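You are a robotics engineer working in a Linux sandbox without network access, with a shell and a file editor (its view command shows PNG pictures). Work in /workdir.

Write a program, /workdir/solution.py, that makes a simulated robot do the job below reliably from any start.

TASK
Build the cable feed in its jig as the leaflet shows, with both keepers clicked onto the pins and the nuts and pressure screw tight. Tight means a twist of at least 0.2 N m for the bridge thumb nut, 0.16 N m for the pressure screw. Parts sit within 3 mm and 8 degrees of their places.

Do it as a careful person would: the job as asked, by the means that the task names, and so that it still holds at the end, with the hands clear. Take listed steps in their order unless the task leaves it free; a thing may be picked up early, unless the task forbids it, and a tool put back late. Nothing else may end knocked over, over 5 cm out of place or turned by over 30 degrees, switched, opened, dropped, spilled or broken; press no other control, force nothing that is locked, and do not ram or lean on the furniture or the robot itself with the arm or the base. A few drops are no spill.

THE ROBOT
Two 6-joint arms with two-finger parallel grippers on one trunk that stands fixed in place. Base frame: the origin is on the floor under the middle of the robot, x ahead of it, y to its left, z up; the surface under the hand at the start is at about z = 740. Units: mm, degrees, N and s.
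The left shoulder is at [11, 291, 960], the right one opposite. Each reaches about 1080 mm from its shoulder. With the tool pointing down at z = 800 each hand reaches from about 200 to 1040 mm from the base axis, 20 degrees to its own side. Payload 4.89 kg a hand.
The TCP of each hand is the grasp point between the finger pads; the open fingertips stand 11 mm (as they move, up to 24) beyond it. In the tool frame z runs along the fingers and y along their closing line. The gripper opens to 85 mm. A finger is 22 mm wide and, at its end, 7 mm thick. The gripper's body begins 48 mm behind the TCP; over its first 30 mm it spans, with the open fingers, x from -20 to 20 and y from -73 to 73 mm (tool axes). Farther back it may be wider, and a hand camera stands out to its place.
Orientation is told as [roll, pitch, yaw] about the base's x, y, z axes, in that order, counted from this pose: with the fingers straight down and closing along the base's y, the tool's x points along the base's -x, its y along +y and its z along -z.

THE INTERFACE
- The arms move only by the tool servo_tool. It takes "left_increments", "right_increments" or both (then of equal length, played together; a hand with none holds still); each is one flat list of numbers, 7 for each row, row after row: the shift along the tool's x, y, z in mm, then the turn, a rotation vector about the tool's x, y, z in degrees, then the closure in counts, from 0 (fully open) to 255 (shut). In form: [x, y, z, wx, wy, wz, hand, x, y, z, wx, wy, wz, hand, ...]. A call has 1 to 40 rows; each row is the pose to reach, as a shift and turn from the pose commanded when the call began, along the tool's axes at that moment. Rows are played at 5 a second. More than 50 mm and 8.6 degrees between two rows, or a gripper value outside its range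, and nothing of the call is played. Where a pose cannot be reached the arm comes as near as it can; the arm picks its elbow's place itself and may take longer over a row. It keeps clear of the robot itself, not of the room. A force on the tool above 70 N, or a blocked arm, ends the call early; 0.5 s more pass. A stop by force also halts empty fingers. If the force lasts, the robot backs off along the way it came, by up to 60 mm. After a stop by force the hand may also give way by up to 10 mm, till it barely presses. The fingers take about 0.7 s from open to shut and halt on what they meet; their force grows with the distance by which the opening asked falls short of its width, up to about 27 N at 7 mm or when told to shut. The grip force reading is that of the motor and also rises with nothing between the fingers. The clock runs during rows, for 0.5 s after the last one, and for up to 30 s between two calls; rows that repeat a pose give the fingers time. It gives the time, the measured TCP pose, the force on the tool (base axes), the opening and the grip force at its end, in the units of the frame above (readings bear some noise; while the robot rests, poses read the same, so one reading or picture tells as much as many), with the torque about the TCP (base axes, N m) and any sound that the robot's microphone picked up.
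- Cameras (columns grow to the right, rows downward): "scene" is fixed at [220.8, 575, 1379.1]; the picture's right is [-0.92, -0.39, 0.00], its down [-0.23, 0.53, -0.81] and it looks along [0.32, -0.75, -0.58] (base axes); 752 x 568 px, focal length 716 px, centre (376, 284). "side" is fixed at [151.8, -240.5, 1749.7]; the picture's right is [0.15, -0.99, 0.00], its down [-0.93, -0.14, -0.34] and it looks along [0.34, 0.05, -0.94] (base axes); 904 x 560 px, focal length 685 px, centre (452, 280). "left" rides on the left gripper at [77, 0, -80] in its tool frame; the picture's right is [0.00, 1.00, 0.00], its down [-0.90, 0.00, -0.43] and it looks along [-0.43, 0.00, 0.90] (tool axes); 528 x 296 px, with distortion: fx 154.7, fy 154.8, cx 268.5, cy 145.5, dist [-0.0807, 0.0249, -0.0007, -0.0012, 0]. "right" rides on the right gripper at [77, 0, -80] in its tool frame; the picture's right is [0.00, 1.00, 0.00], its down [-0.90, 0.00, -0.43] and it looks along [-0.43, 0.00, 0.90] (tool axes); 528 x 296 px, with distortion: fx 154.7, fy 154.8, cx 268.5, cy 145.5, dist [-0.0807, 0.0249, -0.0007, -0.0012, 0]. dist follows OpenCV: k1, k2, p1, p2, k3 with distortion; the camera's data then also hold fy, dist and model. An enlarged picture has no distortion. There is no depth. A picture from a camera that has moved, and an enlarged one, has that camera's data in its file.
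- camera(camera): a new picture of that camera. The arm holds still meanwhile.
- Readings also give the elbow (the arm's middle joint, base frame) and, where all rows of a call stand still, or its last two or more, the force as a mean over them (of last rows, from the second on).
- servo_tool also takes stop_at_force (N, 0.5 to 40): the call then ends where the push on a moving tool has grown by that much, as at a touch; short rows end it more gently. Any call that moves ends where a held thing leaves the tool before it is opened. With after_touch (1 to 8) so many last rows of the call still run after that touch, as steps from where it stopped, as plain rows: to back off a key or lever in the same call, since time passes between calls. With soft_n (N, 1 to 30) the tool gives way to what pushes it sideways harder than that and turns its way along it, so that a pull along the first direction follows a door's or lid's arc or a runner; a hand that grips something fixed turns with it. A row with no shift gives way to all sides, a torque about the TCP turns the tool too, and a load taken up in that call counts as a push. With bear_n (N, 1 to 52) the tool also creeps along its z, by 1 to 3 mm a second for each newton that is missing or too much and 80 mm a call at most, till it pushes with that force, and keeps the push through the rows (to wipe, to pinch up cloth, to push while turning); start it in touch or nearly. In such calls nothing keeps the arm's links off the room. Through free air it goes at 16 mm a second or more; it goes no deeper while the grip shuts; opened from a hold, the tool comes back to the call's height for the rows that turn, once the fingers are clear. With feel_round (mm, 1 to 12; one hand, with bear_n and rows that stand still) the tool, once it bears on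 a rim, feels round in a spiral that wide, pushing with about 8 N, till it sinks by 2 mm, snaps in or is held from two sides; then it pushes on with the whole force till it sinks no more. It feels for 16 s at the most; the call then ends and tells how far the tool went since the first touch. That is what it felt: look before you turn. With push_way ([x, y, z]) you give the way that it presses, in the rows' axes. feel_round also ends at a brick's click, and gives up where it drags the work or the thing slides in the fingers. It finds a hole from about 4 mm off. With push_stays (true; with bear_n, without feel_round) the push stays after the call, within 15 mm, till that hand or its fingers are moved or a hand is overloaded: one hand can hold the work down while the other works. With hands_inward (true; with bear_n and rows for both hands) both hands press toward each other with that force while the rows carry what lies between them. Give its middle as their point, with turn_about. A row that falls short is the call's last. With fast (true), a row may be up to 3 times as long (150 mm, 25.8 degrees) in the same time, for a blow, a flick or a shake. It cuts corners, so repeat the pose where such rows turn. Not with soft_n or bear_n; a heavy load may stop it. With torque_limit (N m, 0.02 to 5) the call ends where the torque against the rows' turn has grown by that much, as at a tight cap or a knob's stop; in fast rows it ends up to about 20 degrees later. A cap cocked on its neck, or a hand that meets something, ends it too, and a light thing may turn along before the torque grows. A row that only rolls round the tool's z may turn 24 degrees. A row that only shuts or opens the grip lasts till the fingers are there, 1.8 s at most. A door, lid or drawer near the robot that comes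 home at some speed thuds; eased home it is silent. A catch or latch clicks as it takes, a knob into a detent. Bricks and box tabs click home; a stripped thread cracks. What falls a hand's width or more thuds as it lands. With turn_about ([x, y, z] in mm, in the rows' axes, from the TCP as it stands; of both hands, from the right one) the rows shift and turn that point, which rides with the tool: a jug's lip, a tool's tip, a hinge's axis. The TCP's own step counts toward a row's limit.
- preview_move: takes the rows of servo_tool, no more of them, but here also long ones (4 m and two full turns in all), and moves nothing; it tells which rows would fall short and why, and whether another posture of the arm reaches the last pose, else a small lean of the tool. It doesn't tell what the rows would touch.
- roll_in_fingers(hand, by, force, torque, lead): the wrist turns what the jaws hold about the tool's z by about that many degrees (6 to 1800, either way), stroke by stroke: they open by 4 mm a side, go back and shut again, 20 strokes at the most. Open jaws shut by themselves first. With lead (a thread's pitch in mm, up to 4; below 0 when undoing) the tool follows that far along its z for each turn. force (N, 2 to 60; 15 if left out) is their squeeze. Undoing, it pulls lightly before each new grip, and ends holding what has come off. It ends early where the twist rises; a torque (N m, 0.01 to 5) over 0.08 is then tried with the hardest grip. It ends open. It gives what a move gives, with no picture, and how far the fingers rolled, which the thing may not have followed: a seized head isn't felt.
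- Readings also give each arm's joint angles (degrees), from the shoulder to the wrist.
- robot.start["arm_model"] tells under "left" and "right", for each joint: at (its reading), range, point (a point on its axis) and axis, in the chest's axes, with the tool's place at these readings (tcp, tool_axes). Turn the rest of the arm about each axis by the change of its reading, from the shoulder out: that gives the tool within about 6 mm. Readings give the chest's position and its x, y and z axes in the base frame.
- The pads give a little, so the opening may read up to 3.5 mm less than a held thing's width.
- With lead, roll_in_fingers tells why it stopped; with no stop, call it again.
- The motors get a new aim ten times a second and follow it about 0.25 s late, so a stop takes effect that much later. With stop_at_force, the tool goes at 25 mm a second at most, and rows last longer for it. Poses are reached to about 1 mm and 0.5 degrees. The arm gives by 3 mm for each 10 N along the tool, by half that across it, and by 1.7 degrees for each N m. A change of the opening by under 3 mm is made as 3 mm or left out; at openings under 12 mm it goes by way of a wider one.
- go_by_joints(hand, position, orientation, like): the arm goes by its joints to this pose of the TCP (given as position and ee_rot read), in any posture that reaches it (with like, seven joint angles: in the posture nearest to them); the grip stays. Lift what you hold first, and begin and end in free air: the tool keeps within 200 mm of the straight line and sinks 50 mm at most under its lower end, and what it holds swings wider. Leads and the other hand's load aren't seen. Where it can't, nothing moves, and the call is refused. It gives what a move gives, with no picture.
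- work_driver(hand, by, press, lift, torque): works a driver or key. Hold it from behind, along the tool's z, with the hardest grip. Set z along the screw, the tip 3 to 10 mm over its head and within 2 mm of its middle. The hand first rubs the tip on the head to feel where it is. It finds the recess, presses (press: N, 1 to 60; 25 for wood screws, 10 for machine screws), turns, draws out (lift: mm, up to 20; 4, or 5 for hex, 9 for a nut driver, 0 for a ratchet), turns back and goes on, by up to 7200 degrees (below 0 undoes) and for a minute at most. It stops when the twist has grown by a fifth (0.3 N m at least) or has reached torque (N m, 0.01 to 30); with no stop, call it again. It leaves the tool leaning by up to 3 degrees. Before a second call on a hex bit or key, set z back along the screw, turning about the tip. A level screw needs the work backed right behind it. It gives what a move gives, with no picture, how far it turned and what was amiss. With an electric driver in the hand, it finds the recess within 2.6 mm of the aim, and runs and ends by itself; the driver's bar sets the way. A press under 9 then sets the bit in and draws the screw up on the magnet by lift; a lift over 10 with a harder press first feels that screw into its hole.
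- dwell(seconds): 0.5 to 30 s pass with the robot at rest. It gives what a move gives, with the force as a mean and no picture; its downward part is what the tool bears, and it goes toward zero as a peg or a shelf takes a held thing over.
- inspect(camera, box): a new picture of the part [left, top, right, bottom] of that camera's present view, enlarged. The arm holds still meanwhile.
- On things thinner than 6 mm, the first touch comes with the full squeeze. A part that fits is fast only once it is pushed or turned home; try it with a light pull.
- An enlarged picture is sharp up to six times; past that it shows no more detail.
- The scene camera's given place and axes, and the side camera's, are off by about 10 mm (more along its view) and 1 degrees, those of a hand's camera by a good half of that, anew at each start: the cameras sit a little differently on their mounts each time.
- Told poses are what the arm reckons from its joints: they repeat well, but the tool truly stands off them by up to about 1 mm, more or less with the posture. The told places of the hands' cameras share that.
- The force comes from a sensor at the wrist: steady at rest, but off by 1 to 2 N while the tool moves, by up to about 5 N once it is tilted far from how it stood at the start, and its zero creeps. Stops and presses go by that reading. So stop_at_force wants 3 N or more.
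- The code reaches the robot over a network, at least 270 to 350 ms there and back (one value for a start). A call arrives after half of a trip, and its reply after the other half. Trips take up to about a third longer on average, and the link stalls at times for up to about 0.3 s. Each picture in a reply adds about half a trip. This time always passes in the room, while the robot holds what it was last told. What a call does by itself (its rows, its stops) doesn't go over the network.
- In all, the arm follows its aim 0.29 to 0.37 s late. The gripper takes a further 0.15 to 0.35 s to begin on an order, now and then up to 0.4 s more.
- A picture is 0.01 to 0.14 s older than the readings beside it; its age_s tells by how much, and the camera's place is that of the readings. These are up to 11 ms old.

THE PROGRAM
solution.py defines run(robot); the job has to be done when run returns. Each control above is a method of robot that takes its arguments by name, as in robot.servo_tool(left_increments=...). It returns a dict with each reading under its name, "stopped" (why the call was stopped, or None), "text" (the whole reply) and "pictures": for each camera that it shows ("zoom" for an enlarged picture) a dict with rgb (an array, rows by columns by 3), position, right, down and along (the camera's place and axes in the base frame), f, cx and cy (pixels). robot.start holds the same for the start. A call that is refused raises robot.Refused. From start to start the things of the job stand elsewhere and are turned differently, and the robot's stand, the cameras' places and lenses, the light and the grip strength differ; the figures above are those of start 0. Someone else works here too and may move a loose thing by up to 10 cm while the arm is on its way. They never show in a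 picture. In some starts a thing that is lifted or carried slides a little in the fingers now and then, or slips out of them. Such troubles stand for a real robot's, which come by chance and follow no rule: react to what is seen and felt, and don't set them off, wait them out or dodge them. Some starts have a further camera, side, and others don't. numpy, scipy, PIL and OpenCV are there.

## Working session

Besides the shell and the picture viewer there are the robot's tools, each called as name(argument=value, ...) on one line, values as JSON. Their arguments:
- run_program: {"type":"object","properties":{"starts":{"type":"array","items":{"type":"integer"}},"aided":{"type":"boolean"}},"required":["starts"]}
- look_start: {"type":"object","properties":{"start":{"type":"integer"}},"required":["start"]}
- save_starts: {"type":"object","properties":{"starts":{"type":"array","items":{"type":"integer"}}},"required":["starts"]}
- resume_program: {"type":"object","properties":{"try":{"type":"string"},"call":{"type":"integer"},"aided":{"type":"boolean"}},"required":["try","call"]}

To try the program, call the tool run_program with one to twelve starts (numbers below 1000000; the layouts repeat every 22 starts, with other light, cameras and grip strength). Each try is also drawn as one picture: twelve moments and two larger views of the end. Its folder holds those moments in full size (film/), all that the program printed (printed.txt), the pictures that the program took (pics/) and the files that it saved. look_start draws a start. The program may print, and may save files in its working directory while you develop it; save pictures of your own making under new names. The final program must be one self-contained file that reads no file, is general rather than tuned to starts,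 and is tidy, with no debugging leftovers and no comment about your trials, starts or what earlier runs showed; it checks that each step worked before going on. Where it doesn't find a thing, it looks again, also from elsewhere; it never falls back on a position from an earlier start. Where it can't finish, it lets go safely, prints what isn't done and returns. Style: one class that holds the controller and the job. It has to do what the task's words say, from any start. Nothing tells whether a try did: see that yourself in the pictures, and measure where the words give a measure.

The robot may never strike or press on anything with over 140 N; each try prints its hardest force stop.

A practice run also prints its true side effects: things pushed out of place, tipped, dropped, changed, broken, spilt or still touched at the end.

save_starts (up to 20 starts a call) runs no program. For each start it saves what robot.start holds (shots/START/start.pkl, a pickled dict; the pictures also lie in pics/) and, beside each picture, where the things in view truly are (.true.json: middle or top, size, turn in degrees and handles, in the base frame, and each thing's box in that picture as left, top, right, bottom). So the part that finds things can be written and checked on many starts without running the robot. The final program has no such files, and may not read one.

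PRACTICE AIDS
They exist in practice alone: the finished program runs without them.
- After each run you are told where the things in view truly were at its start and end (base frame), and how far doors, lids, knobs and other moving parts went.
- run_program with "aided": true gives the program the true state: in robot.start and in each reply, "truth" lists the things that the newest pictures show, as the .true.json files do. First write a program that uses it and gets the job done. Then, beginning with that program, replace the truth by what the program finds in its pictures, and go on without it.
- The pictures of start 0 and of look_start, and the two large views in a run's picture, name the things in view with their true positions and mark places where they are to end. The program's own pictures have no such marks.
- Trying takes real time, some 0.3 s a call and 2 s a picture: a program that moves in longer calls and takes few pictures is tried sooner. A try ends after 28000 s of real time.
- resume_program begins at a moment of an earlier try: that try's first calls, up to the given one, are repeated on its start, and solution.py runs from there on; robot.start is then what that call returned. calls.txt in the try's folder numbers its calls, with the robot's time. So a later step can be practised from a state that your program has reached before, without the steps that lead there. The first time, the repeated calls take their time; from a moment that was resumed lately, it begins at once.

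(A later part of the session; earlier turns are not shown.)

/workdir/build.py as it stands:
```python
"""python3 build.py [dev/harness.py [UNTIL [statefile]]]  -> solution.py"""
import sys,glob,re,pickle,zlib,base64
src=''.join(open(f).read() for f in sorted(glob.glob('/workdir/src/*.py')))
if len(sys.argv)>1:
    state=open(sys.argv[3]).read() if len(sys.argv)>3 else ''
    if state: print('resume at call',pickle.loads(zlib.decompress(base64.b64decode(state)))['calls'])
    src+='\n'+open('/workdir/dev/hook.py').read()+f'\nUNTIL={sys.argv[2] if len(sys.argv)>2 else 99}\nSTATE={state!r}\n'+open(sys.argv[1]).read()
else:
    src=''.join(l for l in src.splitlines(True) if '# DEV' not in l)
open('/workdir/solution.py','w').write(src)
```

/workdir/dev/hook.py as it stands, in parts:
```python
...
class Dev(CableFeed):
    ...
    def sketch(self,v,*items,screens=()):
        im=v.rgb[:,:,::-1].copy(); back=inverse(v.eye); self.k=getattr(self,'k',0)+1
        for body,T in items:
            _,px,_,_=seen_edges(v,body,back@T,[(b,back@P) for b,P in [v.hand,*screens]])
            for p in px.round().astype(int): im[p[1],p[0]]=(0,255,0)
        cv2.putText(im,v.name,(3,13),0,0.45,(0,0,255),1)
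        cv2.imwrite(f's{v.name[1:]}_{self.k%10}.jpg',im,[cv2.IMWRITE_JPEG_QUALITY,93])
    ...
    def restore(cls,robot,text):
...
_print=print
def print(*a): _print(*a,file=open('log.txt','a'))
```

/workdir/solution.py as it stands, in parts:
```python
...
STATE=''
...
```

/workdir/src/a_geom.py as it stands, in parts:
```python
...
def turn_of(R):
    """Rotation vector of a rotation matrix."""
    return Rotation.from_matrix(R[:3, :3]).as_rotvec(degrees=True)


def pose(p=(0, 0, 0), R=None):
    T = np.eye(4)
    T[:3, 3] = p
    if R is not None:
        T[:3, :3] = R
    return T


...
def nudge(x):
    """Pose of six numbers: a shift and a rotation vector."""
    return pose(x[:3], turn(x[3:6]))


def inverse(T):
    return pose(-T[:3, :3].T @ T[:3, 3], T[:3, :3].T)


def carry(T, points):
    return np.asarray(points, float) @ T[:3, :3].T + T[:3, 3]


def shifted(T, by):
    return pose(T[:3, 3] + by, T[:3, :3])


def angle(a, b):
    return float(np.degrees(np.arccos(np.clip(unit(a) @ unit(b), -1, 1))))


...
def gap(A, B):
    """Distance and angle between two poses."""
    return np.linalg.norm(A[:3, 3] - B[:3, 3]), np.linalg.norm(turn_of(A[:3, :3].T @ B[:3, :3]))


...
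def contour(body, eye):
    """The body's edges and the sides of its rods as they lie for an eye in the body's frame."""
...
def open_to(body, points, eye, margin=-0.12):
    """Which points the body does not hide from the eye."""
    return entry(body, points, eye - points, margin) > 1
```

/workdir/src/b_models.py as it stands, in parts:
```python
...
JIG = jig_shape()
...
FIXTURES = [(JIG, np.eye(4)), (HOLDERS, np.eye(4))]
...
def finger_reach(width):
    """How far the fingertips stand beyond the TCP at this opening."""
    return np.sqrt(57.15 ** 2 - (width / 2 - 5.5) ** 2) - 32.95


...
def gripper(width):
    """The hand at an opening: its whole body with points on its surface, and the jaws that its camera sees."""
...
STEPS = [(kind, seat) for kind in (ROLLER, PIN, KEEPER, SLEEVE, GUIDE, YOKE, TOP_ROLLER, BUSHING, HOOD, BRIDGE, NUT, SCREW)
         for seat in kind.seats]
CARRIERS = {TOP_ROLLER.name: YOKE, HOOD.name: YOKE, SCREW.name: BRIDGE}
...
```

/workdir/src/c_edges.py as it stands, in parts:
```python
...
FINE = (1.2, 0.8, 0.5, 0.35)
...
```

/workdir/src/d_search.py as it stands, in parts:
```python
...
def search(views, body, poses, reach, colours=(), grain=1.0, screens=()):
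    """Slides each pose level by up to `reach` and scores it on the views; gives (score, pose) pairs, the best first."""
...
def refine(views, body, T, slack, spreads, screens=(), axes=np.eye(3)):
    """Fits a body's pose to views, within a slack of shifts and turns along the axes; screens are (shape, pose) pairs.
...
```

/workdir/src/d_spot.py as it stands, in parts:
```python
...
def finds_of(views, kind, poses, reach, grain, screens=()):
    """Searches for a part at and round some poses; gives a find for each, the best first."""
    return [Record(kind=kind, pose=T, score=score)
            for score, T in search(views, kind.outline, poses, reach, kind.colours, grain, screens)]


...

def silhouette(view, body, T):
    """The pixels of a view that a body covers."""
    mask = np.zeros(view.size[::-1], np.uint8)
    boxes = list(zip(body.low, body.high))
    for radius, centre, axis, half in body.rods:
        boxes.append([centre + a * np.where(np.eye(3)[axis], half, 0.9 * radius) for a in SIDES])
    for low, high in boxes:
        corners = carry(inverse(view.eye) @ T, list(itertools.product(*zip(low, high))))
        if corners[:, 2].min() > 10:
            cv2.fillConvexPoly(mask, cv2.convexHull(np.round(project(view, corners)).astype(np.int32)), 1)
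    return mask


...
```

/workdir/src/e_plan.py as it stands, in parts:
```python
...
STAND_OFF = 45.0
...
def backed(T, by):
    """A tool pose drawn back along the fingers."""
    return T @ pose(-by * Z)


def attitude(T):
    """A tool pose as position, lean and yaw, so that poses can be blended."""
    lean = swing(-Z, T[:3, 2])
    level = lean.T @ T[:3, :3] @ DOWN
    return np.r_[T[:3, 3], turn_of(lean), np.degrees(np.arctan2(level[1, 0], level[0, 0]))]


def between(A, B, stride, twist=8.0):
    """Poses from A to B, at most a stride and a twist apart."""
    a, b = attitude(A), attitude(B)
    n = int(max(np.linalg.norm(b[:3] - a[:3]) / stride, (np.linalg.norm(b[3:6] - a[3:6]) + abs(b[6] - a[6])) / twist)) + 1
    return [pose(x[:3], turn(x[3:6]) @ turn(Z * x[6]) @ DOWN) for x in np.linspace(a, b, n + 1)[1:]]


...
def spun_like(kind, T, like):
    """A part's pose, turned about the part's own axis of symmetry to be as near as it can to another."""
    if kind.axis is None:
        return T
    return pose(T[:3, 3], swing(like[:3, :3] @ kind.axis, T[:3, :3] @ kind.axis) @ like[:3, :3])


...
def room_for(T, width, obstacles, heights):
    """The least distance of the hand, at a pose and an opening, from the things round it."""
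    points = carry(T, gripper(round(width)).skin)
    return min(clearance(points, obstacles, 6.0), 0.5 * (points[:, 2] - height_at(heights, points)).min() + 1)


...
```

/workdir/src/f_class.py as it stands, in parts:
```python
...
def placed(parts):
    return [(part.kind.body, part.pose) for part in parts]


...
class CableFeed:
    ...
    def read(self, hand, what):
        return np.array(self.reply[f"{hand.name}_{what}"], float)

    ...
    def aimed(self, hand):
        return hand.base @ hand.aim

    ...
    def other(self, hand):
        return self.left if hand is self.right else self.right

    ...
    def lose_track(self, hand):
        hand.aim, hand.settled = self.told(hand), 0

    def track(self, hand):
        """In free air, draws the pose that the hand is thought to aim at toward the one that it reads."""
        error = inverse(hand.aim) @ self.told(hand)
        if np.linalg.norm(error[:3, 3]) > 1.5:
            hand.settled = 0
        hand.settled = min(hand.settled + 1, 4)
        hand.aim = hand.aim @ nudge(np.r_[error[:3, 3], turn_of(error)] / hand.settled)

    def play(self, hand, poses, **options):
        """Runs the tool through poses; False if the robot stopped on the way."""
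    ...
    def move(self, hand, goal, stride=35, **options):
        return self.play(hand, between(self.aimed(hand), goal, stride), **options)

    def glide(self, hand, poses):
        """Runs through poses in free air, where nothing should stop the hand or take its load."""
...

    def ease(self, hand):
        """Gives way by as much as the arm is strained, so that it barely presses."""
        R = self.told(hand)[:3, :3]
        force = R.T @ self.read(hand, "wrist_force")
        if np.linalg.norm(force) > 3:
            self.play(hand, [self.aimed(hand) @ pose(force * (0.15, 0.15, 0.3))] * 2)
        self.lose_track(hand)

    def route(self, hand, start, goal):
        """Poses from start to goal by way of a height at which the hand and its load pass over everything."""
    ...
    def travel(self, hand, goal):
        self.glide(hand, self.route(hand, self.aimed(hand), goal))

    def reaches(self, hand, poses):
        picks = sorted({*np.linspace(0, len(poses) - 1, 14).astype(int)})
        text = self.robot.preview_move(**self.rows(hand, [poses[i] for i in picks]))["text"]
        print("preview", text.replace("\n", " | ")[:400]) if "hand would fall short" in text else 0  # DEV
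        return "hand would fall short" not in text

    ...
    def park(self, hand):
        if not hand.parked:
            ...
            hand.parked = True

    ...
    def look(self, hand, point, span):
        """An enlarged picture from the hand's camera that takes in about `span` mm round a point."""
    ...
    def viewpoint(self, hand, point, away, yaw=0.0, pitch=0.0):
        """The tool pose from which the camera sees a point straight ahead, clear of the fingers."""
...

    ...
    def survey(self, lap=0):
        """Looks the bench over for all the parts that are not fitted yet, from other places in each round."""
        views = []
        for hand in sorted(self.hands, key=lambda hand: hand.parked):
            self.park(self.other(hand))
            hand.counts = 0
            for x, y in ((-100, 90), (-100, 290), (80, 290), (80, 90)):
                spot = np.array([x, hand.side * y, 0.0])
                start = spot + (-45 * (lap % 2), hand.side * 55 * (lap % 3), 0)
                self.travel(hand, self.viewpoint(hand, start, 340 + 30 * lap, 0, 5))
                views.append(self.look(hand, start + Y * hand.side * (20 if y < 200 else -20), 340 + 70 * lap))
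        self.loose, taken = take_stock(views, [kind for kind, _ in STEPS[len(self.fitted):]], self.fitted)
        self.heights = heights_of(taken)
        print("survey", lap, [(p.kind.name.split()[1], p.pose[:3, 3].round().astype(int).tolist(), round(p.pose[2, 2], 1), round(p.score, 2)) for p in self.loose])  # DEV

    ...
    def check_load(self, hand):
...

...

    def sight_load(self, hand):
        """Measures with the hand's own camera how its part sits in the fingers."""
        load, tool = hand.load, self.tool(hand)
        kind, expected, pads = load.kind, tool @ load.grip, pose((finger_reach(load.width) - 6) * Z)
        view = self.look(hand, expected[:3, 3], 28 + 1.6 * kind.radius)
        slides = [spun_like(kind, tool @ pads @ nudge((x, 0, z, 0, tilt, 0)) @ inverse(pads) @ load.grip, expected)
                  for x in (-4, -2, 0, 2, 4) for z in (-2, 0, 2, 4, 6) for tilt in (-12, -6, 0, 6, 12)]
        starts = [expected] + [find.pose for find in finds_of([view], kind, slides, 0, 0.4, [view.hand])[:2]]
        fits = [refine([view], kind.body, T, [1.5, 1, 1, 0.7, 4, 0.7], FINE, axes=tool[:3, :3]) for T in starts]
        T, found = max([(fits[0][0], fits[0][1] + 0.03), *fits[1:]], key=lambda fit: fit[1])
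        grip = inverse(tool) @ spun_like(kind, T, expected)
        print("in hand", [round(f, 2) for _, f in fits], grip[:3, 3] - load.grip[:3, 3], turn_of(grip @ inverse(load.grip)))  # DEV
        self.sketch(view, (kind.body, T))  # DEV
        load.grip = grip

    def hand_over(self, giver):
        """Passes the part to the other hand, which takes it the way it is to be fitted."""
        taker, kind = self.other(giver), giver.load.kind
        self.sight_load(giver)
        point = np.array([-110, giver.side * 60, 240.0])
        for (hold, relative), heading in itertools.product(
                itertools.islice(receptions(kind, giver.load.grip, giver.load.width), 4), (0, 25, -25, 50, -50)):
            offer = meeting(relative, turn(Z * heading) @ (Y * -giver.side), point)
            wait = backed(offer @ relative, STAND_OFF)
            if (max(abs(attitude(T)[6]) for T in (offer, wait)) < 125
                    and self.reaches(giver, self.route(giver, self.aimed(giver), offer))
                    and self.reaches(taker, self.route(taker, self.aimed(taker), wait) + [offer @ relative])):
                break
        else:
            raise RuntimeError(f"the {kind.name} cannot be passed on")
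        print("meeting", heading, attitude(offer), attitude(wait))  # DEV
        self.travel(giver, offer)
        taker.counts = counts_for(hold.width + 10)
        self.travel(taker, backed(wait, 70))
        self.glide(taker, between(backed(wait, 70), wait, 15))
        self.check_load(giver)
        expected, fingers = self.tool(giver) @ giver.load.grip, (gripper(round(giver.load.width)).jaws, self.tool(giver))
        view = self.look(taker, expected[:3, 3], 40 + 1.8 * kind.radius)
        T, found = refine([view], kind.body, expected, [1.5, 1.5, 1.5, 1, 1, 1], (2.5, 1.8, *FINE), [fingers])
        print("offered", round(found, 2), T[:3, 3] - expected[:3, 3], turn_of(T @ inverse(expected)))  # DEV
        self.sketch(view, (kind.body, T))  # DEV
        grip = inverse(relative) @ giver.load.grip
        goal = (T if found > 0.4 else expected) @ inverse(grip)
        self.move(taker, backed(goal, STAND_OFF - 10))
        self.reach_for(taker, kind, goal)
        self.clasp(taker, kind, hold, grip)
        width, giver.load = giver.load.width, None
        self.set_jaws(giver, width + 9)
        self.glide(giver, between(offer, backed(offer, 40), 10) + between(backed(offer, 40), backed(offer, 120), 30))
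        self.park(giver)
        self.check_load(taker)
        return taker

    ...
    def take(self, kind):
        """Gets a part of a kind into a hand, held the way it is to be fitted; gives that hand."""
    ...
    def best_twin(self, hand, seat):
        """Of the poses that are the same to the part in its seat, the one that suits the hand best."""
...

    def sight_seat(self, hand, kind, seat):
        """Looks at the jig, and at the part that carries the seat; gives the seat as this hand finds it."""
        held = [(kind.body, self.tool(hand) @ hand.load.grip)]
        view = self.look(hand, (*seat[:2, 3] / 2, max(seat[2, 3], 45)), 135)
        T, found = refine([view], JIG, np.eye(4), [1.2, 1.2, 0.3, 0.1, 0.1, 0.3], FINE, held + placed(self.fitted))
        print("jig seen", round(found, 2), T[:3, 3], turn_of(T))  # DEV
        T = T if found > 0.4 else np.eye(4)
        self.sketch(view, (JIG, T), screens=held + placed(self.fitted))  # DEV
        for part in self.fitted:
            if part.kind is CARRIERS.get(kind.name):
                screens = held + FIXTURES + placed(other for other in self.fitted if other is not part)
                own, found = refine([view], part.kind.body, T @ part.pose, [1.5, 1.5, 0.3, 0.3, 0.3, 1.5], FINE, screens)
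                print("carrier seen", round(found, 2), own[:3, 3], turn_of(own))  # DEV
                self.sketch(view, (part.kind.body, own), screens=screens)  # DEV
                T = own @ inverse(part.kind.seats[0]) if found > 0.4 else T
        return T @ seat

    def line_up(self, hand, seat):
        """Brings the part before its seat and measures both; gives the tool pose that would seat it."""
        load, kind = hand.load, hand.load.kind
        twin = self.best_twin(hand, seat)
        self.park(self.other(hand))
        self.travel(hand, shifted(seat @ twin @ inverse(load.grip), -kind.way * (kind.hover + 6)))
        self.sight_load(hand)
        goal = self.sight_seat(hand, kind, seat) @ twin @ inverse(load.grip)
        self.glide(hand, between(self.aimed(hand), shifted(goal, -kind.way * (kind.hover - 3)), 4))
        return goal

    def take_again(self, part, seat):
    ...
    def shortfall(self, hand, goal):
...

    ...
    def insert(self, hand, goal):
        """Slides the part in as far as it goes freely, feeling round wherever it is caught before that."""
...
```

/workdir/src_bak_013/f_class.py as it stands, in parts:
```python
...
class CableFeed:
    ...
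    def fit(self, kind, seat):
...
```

```bash
cd /workdir && cat > dev/edit.py <<'E'
import re
class Src:
    def __init__(s,p): s.p='/workdir/src/'+p; s.t=open(s.p).read()
    def span(s,name):
        m=re.search(r'^( *)(@[^\n]*\n *)?def '+name+r'\(',s.t,re.M); assert m,name
        ind=m.group(1); rest=s.t[m.end():]
        e=re.search(r'\n\n+(?= {0,%d}\S)'%len(ind),rest)
        return m.start(), (m.end()+e.start()+1 if e else len(s.t)), (m.end()+e.end() if e else len(s.t))
    def swap(s,name,new):
        a,b,_=s.span(name); s.t=s.t[:a]+new.strip('\n')+'\n'+s.t[b:]
    def drop(s,name):
        a,_,c=s.span(name); s.t=s.t[:a]+s.t[c:]
    def sub(s,a,b,n=1):
        assert s.t.count(a)>=1,a
        assert n!=1 or s.t.count(a)==1,('many',a)
        s.t=s.t.replace(a,b)
    def save(s): open(s.p,'w').write(s.t)
E
python3 - <<'E'
import sys; sys.path.insert(0,'/workdir/dev')
from edit import Src
f=Src('f_class.py')
f.swap('sight_load','''
    def sight_load(self, hand, corrections=(np.eye(4), np.eye(4))):
        """Measures with both hands' cameras how a part sits in the fingers; corrections mend the cameras' poses."""
        load, tool = hand.load, self.tool(hand)
        expected = tool @ load.grip
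        views = [self.look(looker, expected[:3, 3], 34 + 1.7 * load.kind.radius) for looker in (hand, self.other(hand))]
        for view, correction in zip(views, corrections):
            view.eye = correction @ view.eye
        screens = [(gripper(round(load.width)), tool)] + FIXTURES + placed(self.fitted)
        T, found = in_fingers(views, load, tool, screens)
        grip = inverse(tool) @ spun_like(load.kind, T, expected)
        print("in hand", round(found, 2), grip[:3, 3] - load.grip[:3, 3], turn_of(grip @ inverse(load.grip)))  # DEV
        for view in views: self.sketch(view, (load.kind.body, T), screens=screens)  # DEV
        if found < 0.4:
            load.chances = 0
            raise RuntimeError(f"the {load.kind.name} lies badly in the fingers")
        load.grip = grip

    def watch(self, hand):
        """Takes the other hand to where its camera best sees this hand's part from a second direction."""
        watcher, load, tool = self.other(hand), hand.load, self.tool(hand)
        T, holding = tool @ load.grip, (gripper(round(load.width)), tool)
        screens = [holding, (load.kind.body, T)] + FIXTURES + placed(self.fitted)

        def merit(place):
            eye, shown = (place @ watcher.mount)[:3, 3], 1
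            points = carry(T, contour(load.kind.body, carry(inverse(T), eye))[0])
            for body, at in screens:
                shown *= open_to(body, carry(inverse(at), points), carry(inverse(at), eye))
            return shown.sum() * np.sin(np.radians(angle(eye - T[:3, 3], (tool @ hand.mount - T)[:3, 3])))

        watcher.counts = 0
        places = [self.viewpoint(watcher, T[:3, 3], 300, -watcher.side * yaw, pitch)
                  for yaw in (105, 85, 60, 35) for pitch in (-45, -30)]
        for place in sorted(places, key=merit, reverse=True):
            way = self.route(watcher, self.aimed(watcher), place)
            if room_for(place, 85, [holding], self.heights) > 5 and self.reaches(watcher, way):
                print("watch", attitude(place), [round(merit(p)) for p in places])  # DEV
                return self.glide(watcher, way)
        raise RuntimeError(f"the {load.kind.name} cannot be seen in the fingers")
''')
f.sub('''        taker, kind = self.other(giver), giver.load.kind
        self.sight_load(giver)
''','''        taker, kind = self.other(giver), giver.load.kind
''')
a=f.t.index("        expected, fingers = self.tool(giver)"); b=f.t.index("        self.move(taker, backed(goal, STAND_OFF - 10))")
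f.t=f.t[:a]+'''        grip = inverse(relative) @ giver.load.grip
        self.sight_load(giver)
        goal = self.tool(giver) @ giver.load.grip @ inverse(grip)
'''+f.t[b:]
f.sub('''        self.park(self.other(hand))
        self.sight_load(hand)
''','''        self.park(self.other(hand))
''')
f.swap('sight_seat','''
    def sight_jig(self, hand, seat, screens):
        """Looks at the jig round a seat; gives the view and the jig's pose as this hand finds it from here."""
        view = self.look(hand, (*seat[:2, 3] / 2, max(seat[2, 3] * 0.8, 45)), 150)
        T, found = refine([view], JIG, np.eye(4), [1.2, 1.2, 0.3, 0.1, 0.1, 0.3], FINE, screens + placed(self.fitted))
        print("jig seen", hand.name, round(found, 2), T[:3, 3], turn_of(T))  # DEV
        self.sketch(view, (JIG, T), screens=screens + placed(self.fitted))  # DEV
        return view, T if found > 0.4 else np.eye(4)

    def align(self, hand, home, out):
        """Measures the held part and its seat, and sets the part `out` mm before it; gives the pose that seats it."""
        load, kind = hand.load, hand.load.kind
        self.watch(hand)
        held = [(gripper(round(load.width)), self.tool(hand)), (kind.body, self.tool(hand) @ load.grip)]
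        (near, T), (far, theirs) = (self.sight_jig(looker, home, held) for looker in (hand, self.other(hand)))
        far.eye = T @ inverse(theirs) @ far.eye
        self.sight_load(hand, (np.eye(4), T @ inverse(theirs)))
        for part in self.fitted:
            if part.kind is CARRIERS.get(kind.name):
                screens = held + FIXTURES + placed(other for other in self.fitted if other is not part)
                own, found = refine([near, far], part.kind.body, T @ part.pose, [1.5, 1.5, 0.3, 0.3, 0.3, 1.5], FINE, screens)
                print("carrier seen", round(found, 2), own[:3, 3], turn_of(own))  # DEV
                T = own @ inverse(part.kind.seats[0]) if found > 0.4 else T
        goal = T @ home @ inverse(load.grip)
        self.glide(hand, between(self.aimed(hand), shifted(goal, -kind.way * out), 4))
        self.trim(hand, shifted(goal, -kind.way * out))
        return goal
''')
f.swap('line_up','''
    def line_up(self, hand, seat):
        """Brings the part before its seat; gives the tool pose that would seat it."""
        load, kind = hand.load, hand.load.kind
        home = seat @ self.best_twin(hand, seat)
        waiting = shifted(home @ inverse(load.grip), -kind.way * (kind.hover + 6))
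        if gap(self.tool(hand), waiting)[0] > 25:
            self.park(self.other(hand))
            self.travel(hand, waiting)
        return self.align(hand, home, kind.hover - 3)
''')
f.sub('''    def ease(self, hand):''','''    def trim(self, hand, goal):
        """Takes out what little the hand stands off a pose."""
        for _ in range(3):
            self.lose_track(hand)
            print("   trim", (self.tool(hand) - goal)[:3, 3], turn_of(self.tool(hand) @ inverse(goal)))  # DEV
            off, askew = gap(self.tool(hand), goal)
            if off < 0.25 and askew < 0.25:
                return
            self.play(hand, [goal] * 2)

    def ease(self, hand):''')
f.save()
d=Src('d_spot.py')
d.sub('''def silhouette(''','''def in_fingers(views, load, tool, screens):
    """Where the views show a held part, which may have slid and turned between the pads, and how well they show it."""
    kind, pads = load.kind, tool @ pose((finger_reach(load.width) - 6) * Z)
    expected, step = tool @ load.grip, min(8, 130 / kind.radius)
    slides = [pads @ nudge((0, 0, z, 0, tilt, 0)) @ inverse(pads) @ expected
              for z in np.arange(-4.5, 9.1, 1.5) for tilt in step * np.arange(-(27 // step), 27 // step + 1)]
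    leads = finds_of(views, kind, [spun_like(kind, T, expected) for T in slides], 6, 0.7, screens)[:3]
    fits = [refine(views, kind.body, T, [2, 1, 2, 0.7, 4, 0.7], (1.8, *FINE), screens, tool[:3, :3])
            for T in [expected] + [lead.pose for lead in leads]]
    print("   fits", [round(f, 2) for _, f in fits], [round(lead.score, 2) for lead in leads])  # DEV
    return max([(fits[0][0], fits[0][1] + 0.02), *fits[1:]], key=lambda fit: fit[1])


def silhouette(''')
d.save()
E
cat > dev/h_pin.py <<'E'
def wig(j,hand,force,ay,az,pitch,yaw,n=24):
    A=j.aimed(hand); piv=pose((-18,21,31.5)); poses=[]
    for k in range(n):
        e=min(1,(k+1)/3,(n-1-k)/3)
        x=(0,e*ay*np.sin(k*0.55),e*az*np.sin(k*1.25),0,e*pitch*np.sin(k*0.9+1),e*yaw*np.sin(k*0.7))
        poses.append(piv@nudge(x)@inverse(piv)@A)
    way=A[:3,:3].T@X
    j.play(hand,poses,bear_n=force,push_way=[float(v) for v in way])
    j.ease(hand)
def run(robot):
    j=Dev.restore(robot,STATE); j.tag='02'
    j.trace=lambda *a:None
    try:
        kind,seat=STEPS[2]
        hand=j.take(kind)
        S={'b8':(8,0,0,0,0,12),'b14':(14,0,0,0,0,12),'w6':(6,.8,1.2,0,0),'w9':(9,.8,1.2,0,0),'wp6':(6,.6,.8,1.5,.7)}
        for off in ((0,0,0),(0,-.8,0),(0,.8,0),(.7,0,0),(0,0,1.2),(0,0,-1.2)):
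            for name,s in S.items():
                goal=j.line_up(hand,seat)
                tip=pose((-25,21,31)); goal=tip@nudge((0,off[0],off[1],0,off[2],0))@inverse(tip)@goal
                j.trim(hand,shifted(goal,-X*67))
                j.move(hand,shifted(goal,2.5*X),2,stop_at_force=5)
                res=[round(j.shortfall(hand,goal),1)]
                while len(res)<3 and 2<res[-1]<50:
                    wig(j,hand,*s); res.append(round(j.shortfall(hand,goal),1))
                print('RESULT',off,name,res,(j.tool(hand)-goal)[1:3,3])
                j.move(hand,shifted(goal,-X*76),5); j.track(hand); j.check_load(hand)
    except Exception:
        print(traceback.format_exc()); _print('FAILED')
E
python3 build.py dev/h_pin.py 99 runs/014_start9/state02.txt; python3 -c "import solution"
```

```text
resume at call 113
```

resume_program(try="014_start9", call=113)

```text
start 9: the program ran to its end; ended at 1224 s after 535 calls; force stops 0; side effects: feed pin0 is still touched; picture: runs/015_start9/film.png
truly, at the start (base frame, mm): lower roller middle [291.0, 42.0, 758.0], turned -31.0 degrees; axle pin middle [524.0, 70.0, 770.0], turned -90.0 degrees; cable guide middle [570.0, 180.0, 774.0], turned -90.0 degrees; spring sleeve middle [535.0, -413.0, 767.0], turned 35.0 degrees; post bushing middle [516.0, -243.0, 769.0], turned -124.0 degrees; lower roller middle [663.0, 91.0, 750.0], turned 97.0 degrees; axle pin middle [524.0, 120.0, 770.0], turned -90.0 degrees; cable guide middle [570.0, 238.0, 774.0], turned -90.0 degrees; spring sleeve middle [496.0, -284.0, 784.0], turned 177.0 degrees; post bushing middle [431.0, -419.0, 752.0], turned 130.0 degrees; roller yoke middle [391.0, -134.0, 769.0], turned -62.0 degrees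; top roller middle [340.0, 138.0, 758.0], turned 31.0 degrees; roller hood middle [422.0, -323.0, 767.0], turned 100.0 degrees; feed bridge middle [595.0, -240.0, 770.0], turned -90.0 degrees; pin keeper middle [500.0, 180.0, 776.0], turned -90.0 degrees; bridge thumb nut middle [387.0, -237.0, 765.0], turned -127.0 degrees
truly, at the end (base frame, mm): lower roller middle [510.0, -34.0, 787.0], turned 90.0 degrees; axle pin middle [434.0, -34.0, 788.0], turned -90.0 degrees; cable guide middle [571.0, 180.0, 774.0], turned -90.0 degrees; spring sleeve middle [535.0, -413.0, 767.0], turned 35.0 degrees; post bushing middle [517.0, -243.0, 769.0], turned -124.0 degrees; lower roller middle [512.0, -76.0, 787.0], turned -90.0 degrees; axle pin middle [525.0, 120.0, 770.0], turned -90.0 degrees; cable guide middle [571.0, 238.0, 774.0], turned -90.0 degrees; spring sleeve middle [497.0, -284.0, 784.0], turned 177.0 degrees; post bushing middle [431.0, -419.0, 752.0], turned 130.0 degrees; roller yoke middle [392.0, -134.0, 769.0], turned -62.0 degrees; top roller middle [340.0, 138.0, 758.0], turned 31.0 degrees; roller hood middle [423.0, -323.0, 767.0], turned 100.0 degrees; feed bridge middle [596.0, -240.0, 770.0], turned -90.0 degrees; pin keeper middle [501.0, 180.0, 776.0], turned -90.0 degrees; bridge thumb nut middle [388.0, -237.0, 765.0], turned -127.0 degrees
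```

```bash
cd /workdir; ls runs | tail -12; grep RESULT runs/015_start9/log.txt; wc -l runs/015_start9/log.txt; cat dev/h_pin.py
```

```text
011_start9
012_start0
012_start3
012_start5
013_start0
014_start15
014_start19
014_start3
014_start4
014_start5
014_start9
015_start9
RESULT (0, 0, 0) b8 [49.7, 32.5, 11.0] [-0.07 -0.34]
RESULT (0, 0, 0) b14 [33.0, -0.3] [-0.56  0.41]
RESULT (0, 0, 0) w6 [32.8, 12.2, -0.3] [-0.06 -0.03]
RESULT (0, 0, 0) w9 [33.3, 13.7, -0.3] [-0.07  0.05]
RESULT (0, 0, 0) wp6 [32.9, 13.3, -0.1] [0.37 0.34]
RESULT (0, -0.8, 0) b8 [33.4, 30.4, 17.9] [-0.02  0.63]
RESULT (0, -0.8, 0) b14 [49.5, 28.3, 5.3] [-0.18  0.35]
RESULT (0, -0.8, 0) w6 [50.1] [-0.55  0.36]
RESULT (0, -0.8, 0) w9 [49.6, 26.2, 10.3] [-0.2   0.33]
RESULT (0, -0.8, 0) wp6 [50.0] [-0.19  0.34]
RESULT (0, 0.8, 0) b8 [33.0, 17.8, 5.8] [ 0.49 -0.62]
RESULT (0, 0.8, 0) b14 [43.0, 11.1, -0.4] [ 0.03 -0.29]
RESULT (0, 0.8, 0) w6 [32.7, 21.8, 7.6] [ 0.2  -0.27]
RESULT (0, 0.8, 0) w9 [32.6, 7.3, -0.4] [ 0.39 -0.57]
RESULT (0, 0.8, 0) wp6 [32.9, 16.2, -0.0] [ 0.15 -0.23]
RESULT (0.7, 0, 0) b8 [33.3, 32.9, 30.3] [-0.03  0.23]
RESULT (0.7, 0, 0) b14 [49.9, 24.1, 3.3] [-0.58 -0.48]
RESULT (0.7, 0, 0) w6 [33.5, 31.2, 18.7] [-0.26 -0.28]
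RESULT (0.7, 0, 0) w9 [33.3, 16.7, 0.1] [-0.63 -0.08]
RESULT (0.7, 0, 0) wp6 [33.1, 21.7, 7.0] [-0.71  0.13]
RESULT (0, 0, 1.2) b8 [49.8, 37.8, 32.4] [0.45 0.32]
RESULT (0, 0, 1.2) b14 [49.6, 25.0, 2.0] [-0.16  0.32]
RESULT (0, 0, 1.2) w6 [50.0] [-0.1  -0.15]
RESULT (0, 0, 1.2) w9 [50.1] [0.76 0.46]
RESULT (0, 0, 1.2) wp6 [49.3, 34.4, 19.5] [-0.07  0.09]
RESULT (0, 0, -1.2) b8 [43.1, 33.1, 22.1] [-0.1  -0.36]
RESULT (0, 0, -1.2) b14 [43.5, 19.6, -0.1] [ 0.06 -0.1 ]
RESULT (0, 0, -1.2) w6 [43.4, 28.8, 14.6] [ 0.16 -0.35]
RESULT (0, 0, -1.2) w9 [43.3, 15.6, 0.0] [-0.3   0.06]
RESULT (0, 0, -1.2) wp6 [43.1, 24.0, 7.0] [-0.12  0.16]
394 runs/015_start9/log.txt
def wig(j,hand,force,ay,az,pitch,yaw,n=24):
    A=j.aimed(hand); piv=pose((-18,21,31.5)); poses=[]
    for k in range(n):
        e=min(1,(k+1)/3,(n-1-k)/3)
        x=(0,e*ay*np.sin(k*0.55),e*az*np.sin(k*1.25),0,e*pitch*np.sin(k*0.9+1),e*yaw*np.sin(k*0.7))
        poses.append(piv@nudge(x)@inverse(piv)@A)
    way=A[:3,:3].T@X
    j.play(hand,poses,bear_n=force,push_way=[float(v) for v in way])
    j.ease(hand)
def run(robot):
    j=Dev.restore(robot,STATE); j.tag='02'
    j.trace=lambda *a:None
    try:
        kind,seat=STEPS[2]
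        hand=j.take(kind)
        S={'b8':(8,0,0,0,0,12),'b14':(14,0,0,0,0,12),'w6':(6,.8,1.2,0,0),'w9':(9,.8,1.2,0,0),'wp6':(6,.6,.8,1.5,.7)}
        for off in ((0,0,0),(0,-.8,0),(0,.8,0),(.7,0,0),(0,0,1.2),(0,0,-1.2)):
            for name,s in S.items():
                goal=j.line_up(hand,seat)
                tip=pose((-25,21,31)); goal=tip@nudge((0,off[0],off[1],0,off[2],0))@inverse(tip)@goal
                j.trim(hand,shifted(goal,-X*67))
                j.move(hand,shifted(goal,2.5*X),2,stop_at_force=5)
                res=[round(j.shortfall(hand,goal),1)]
                while len(res)<3 and 2<res[-1]<50:
                    wig(j,hand,*s); res.append(round(j.shortfall(hand,goal),1))
                print('RESULT',off,name,res,(j.tool(hand)-goal)[1:3,3])
                j.move(hand,shifted(goal,-X*76),5); j.track(hand); j.check_load(hand)
    except Exception:
        print(traceback.format_exc()); _print('FAILED')
```

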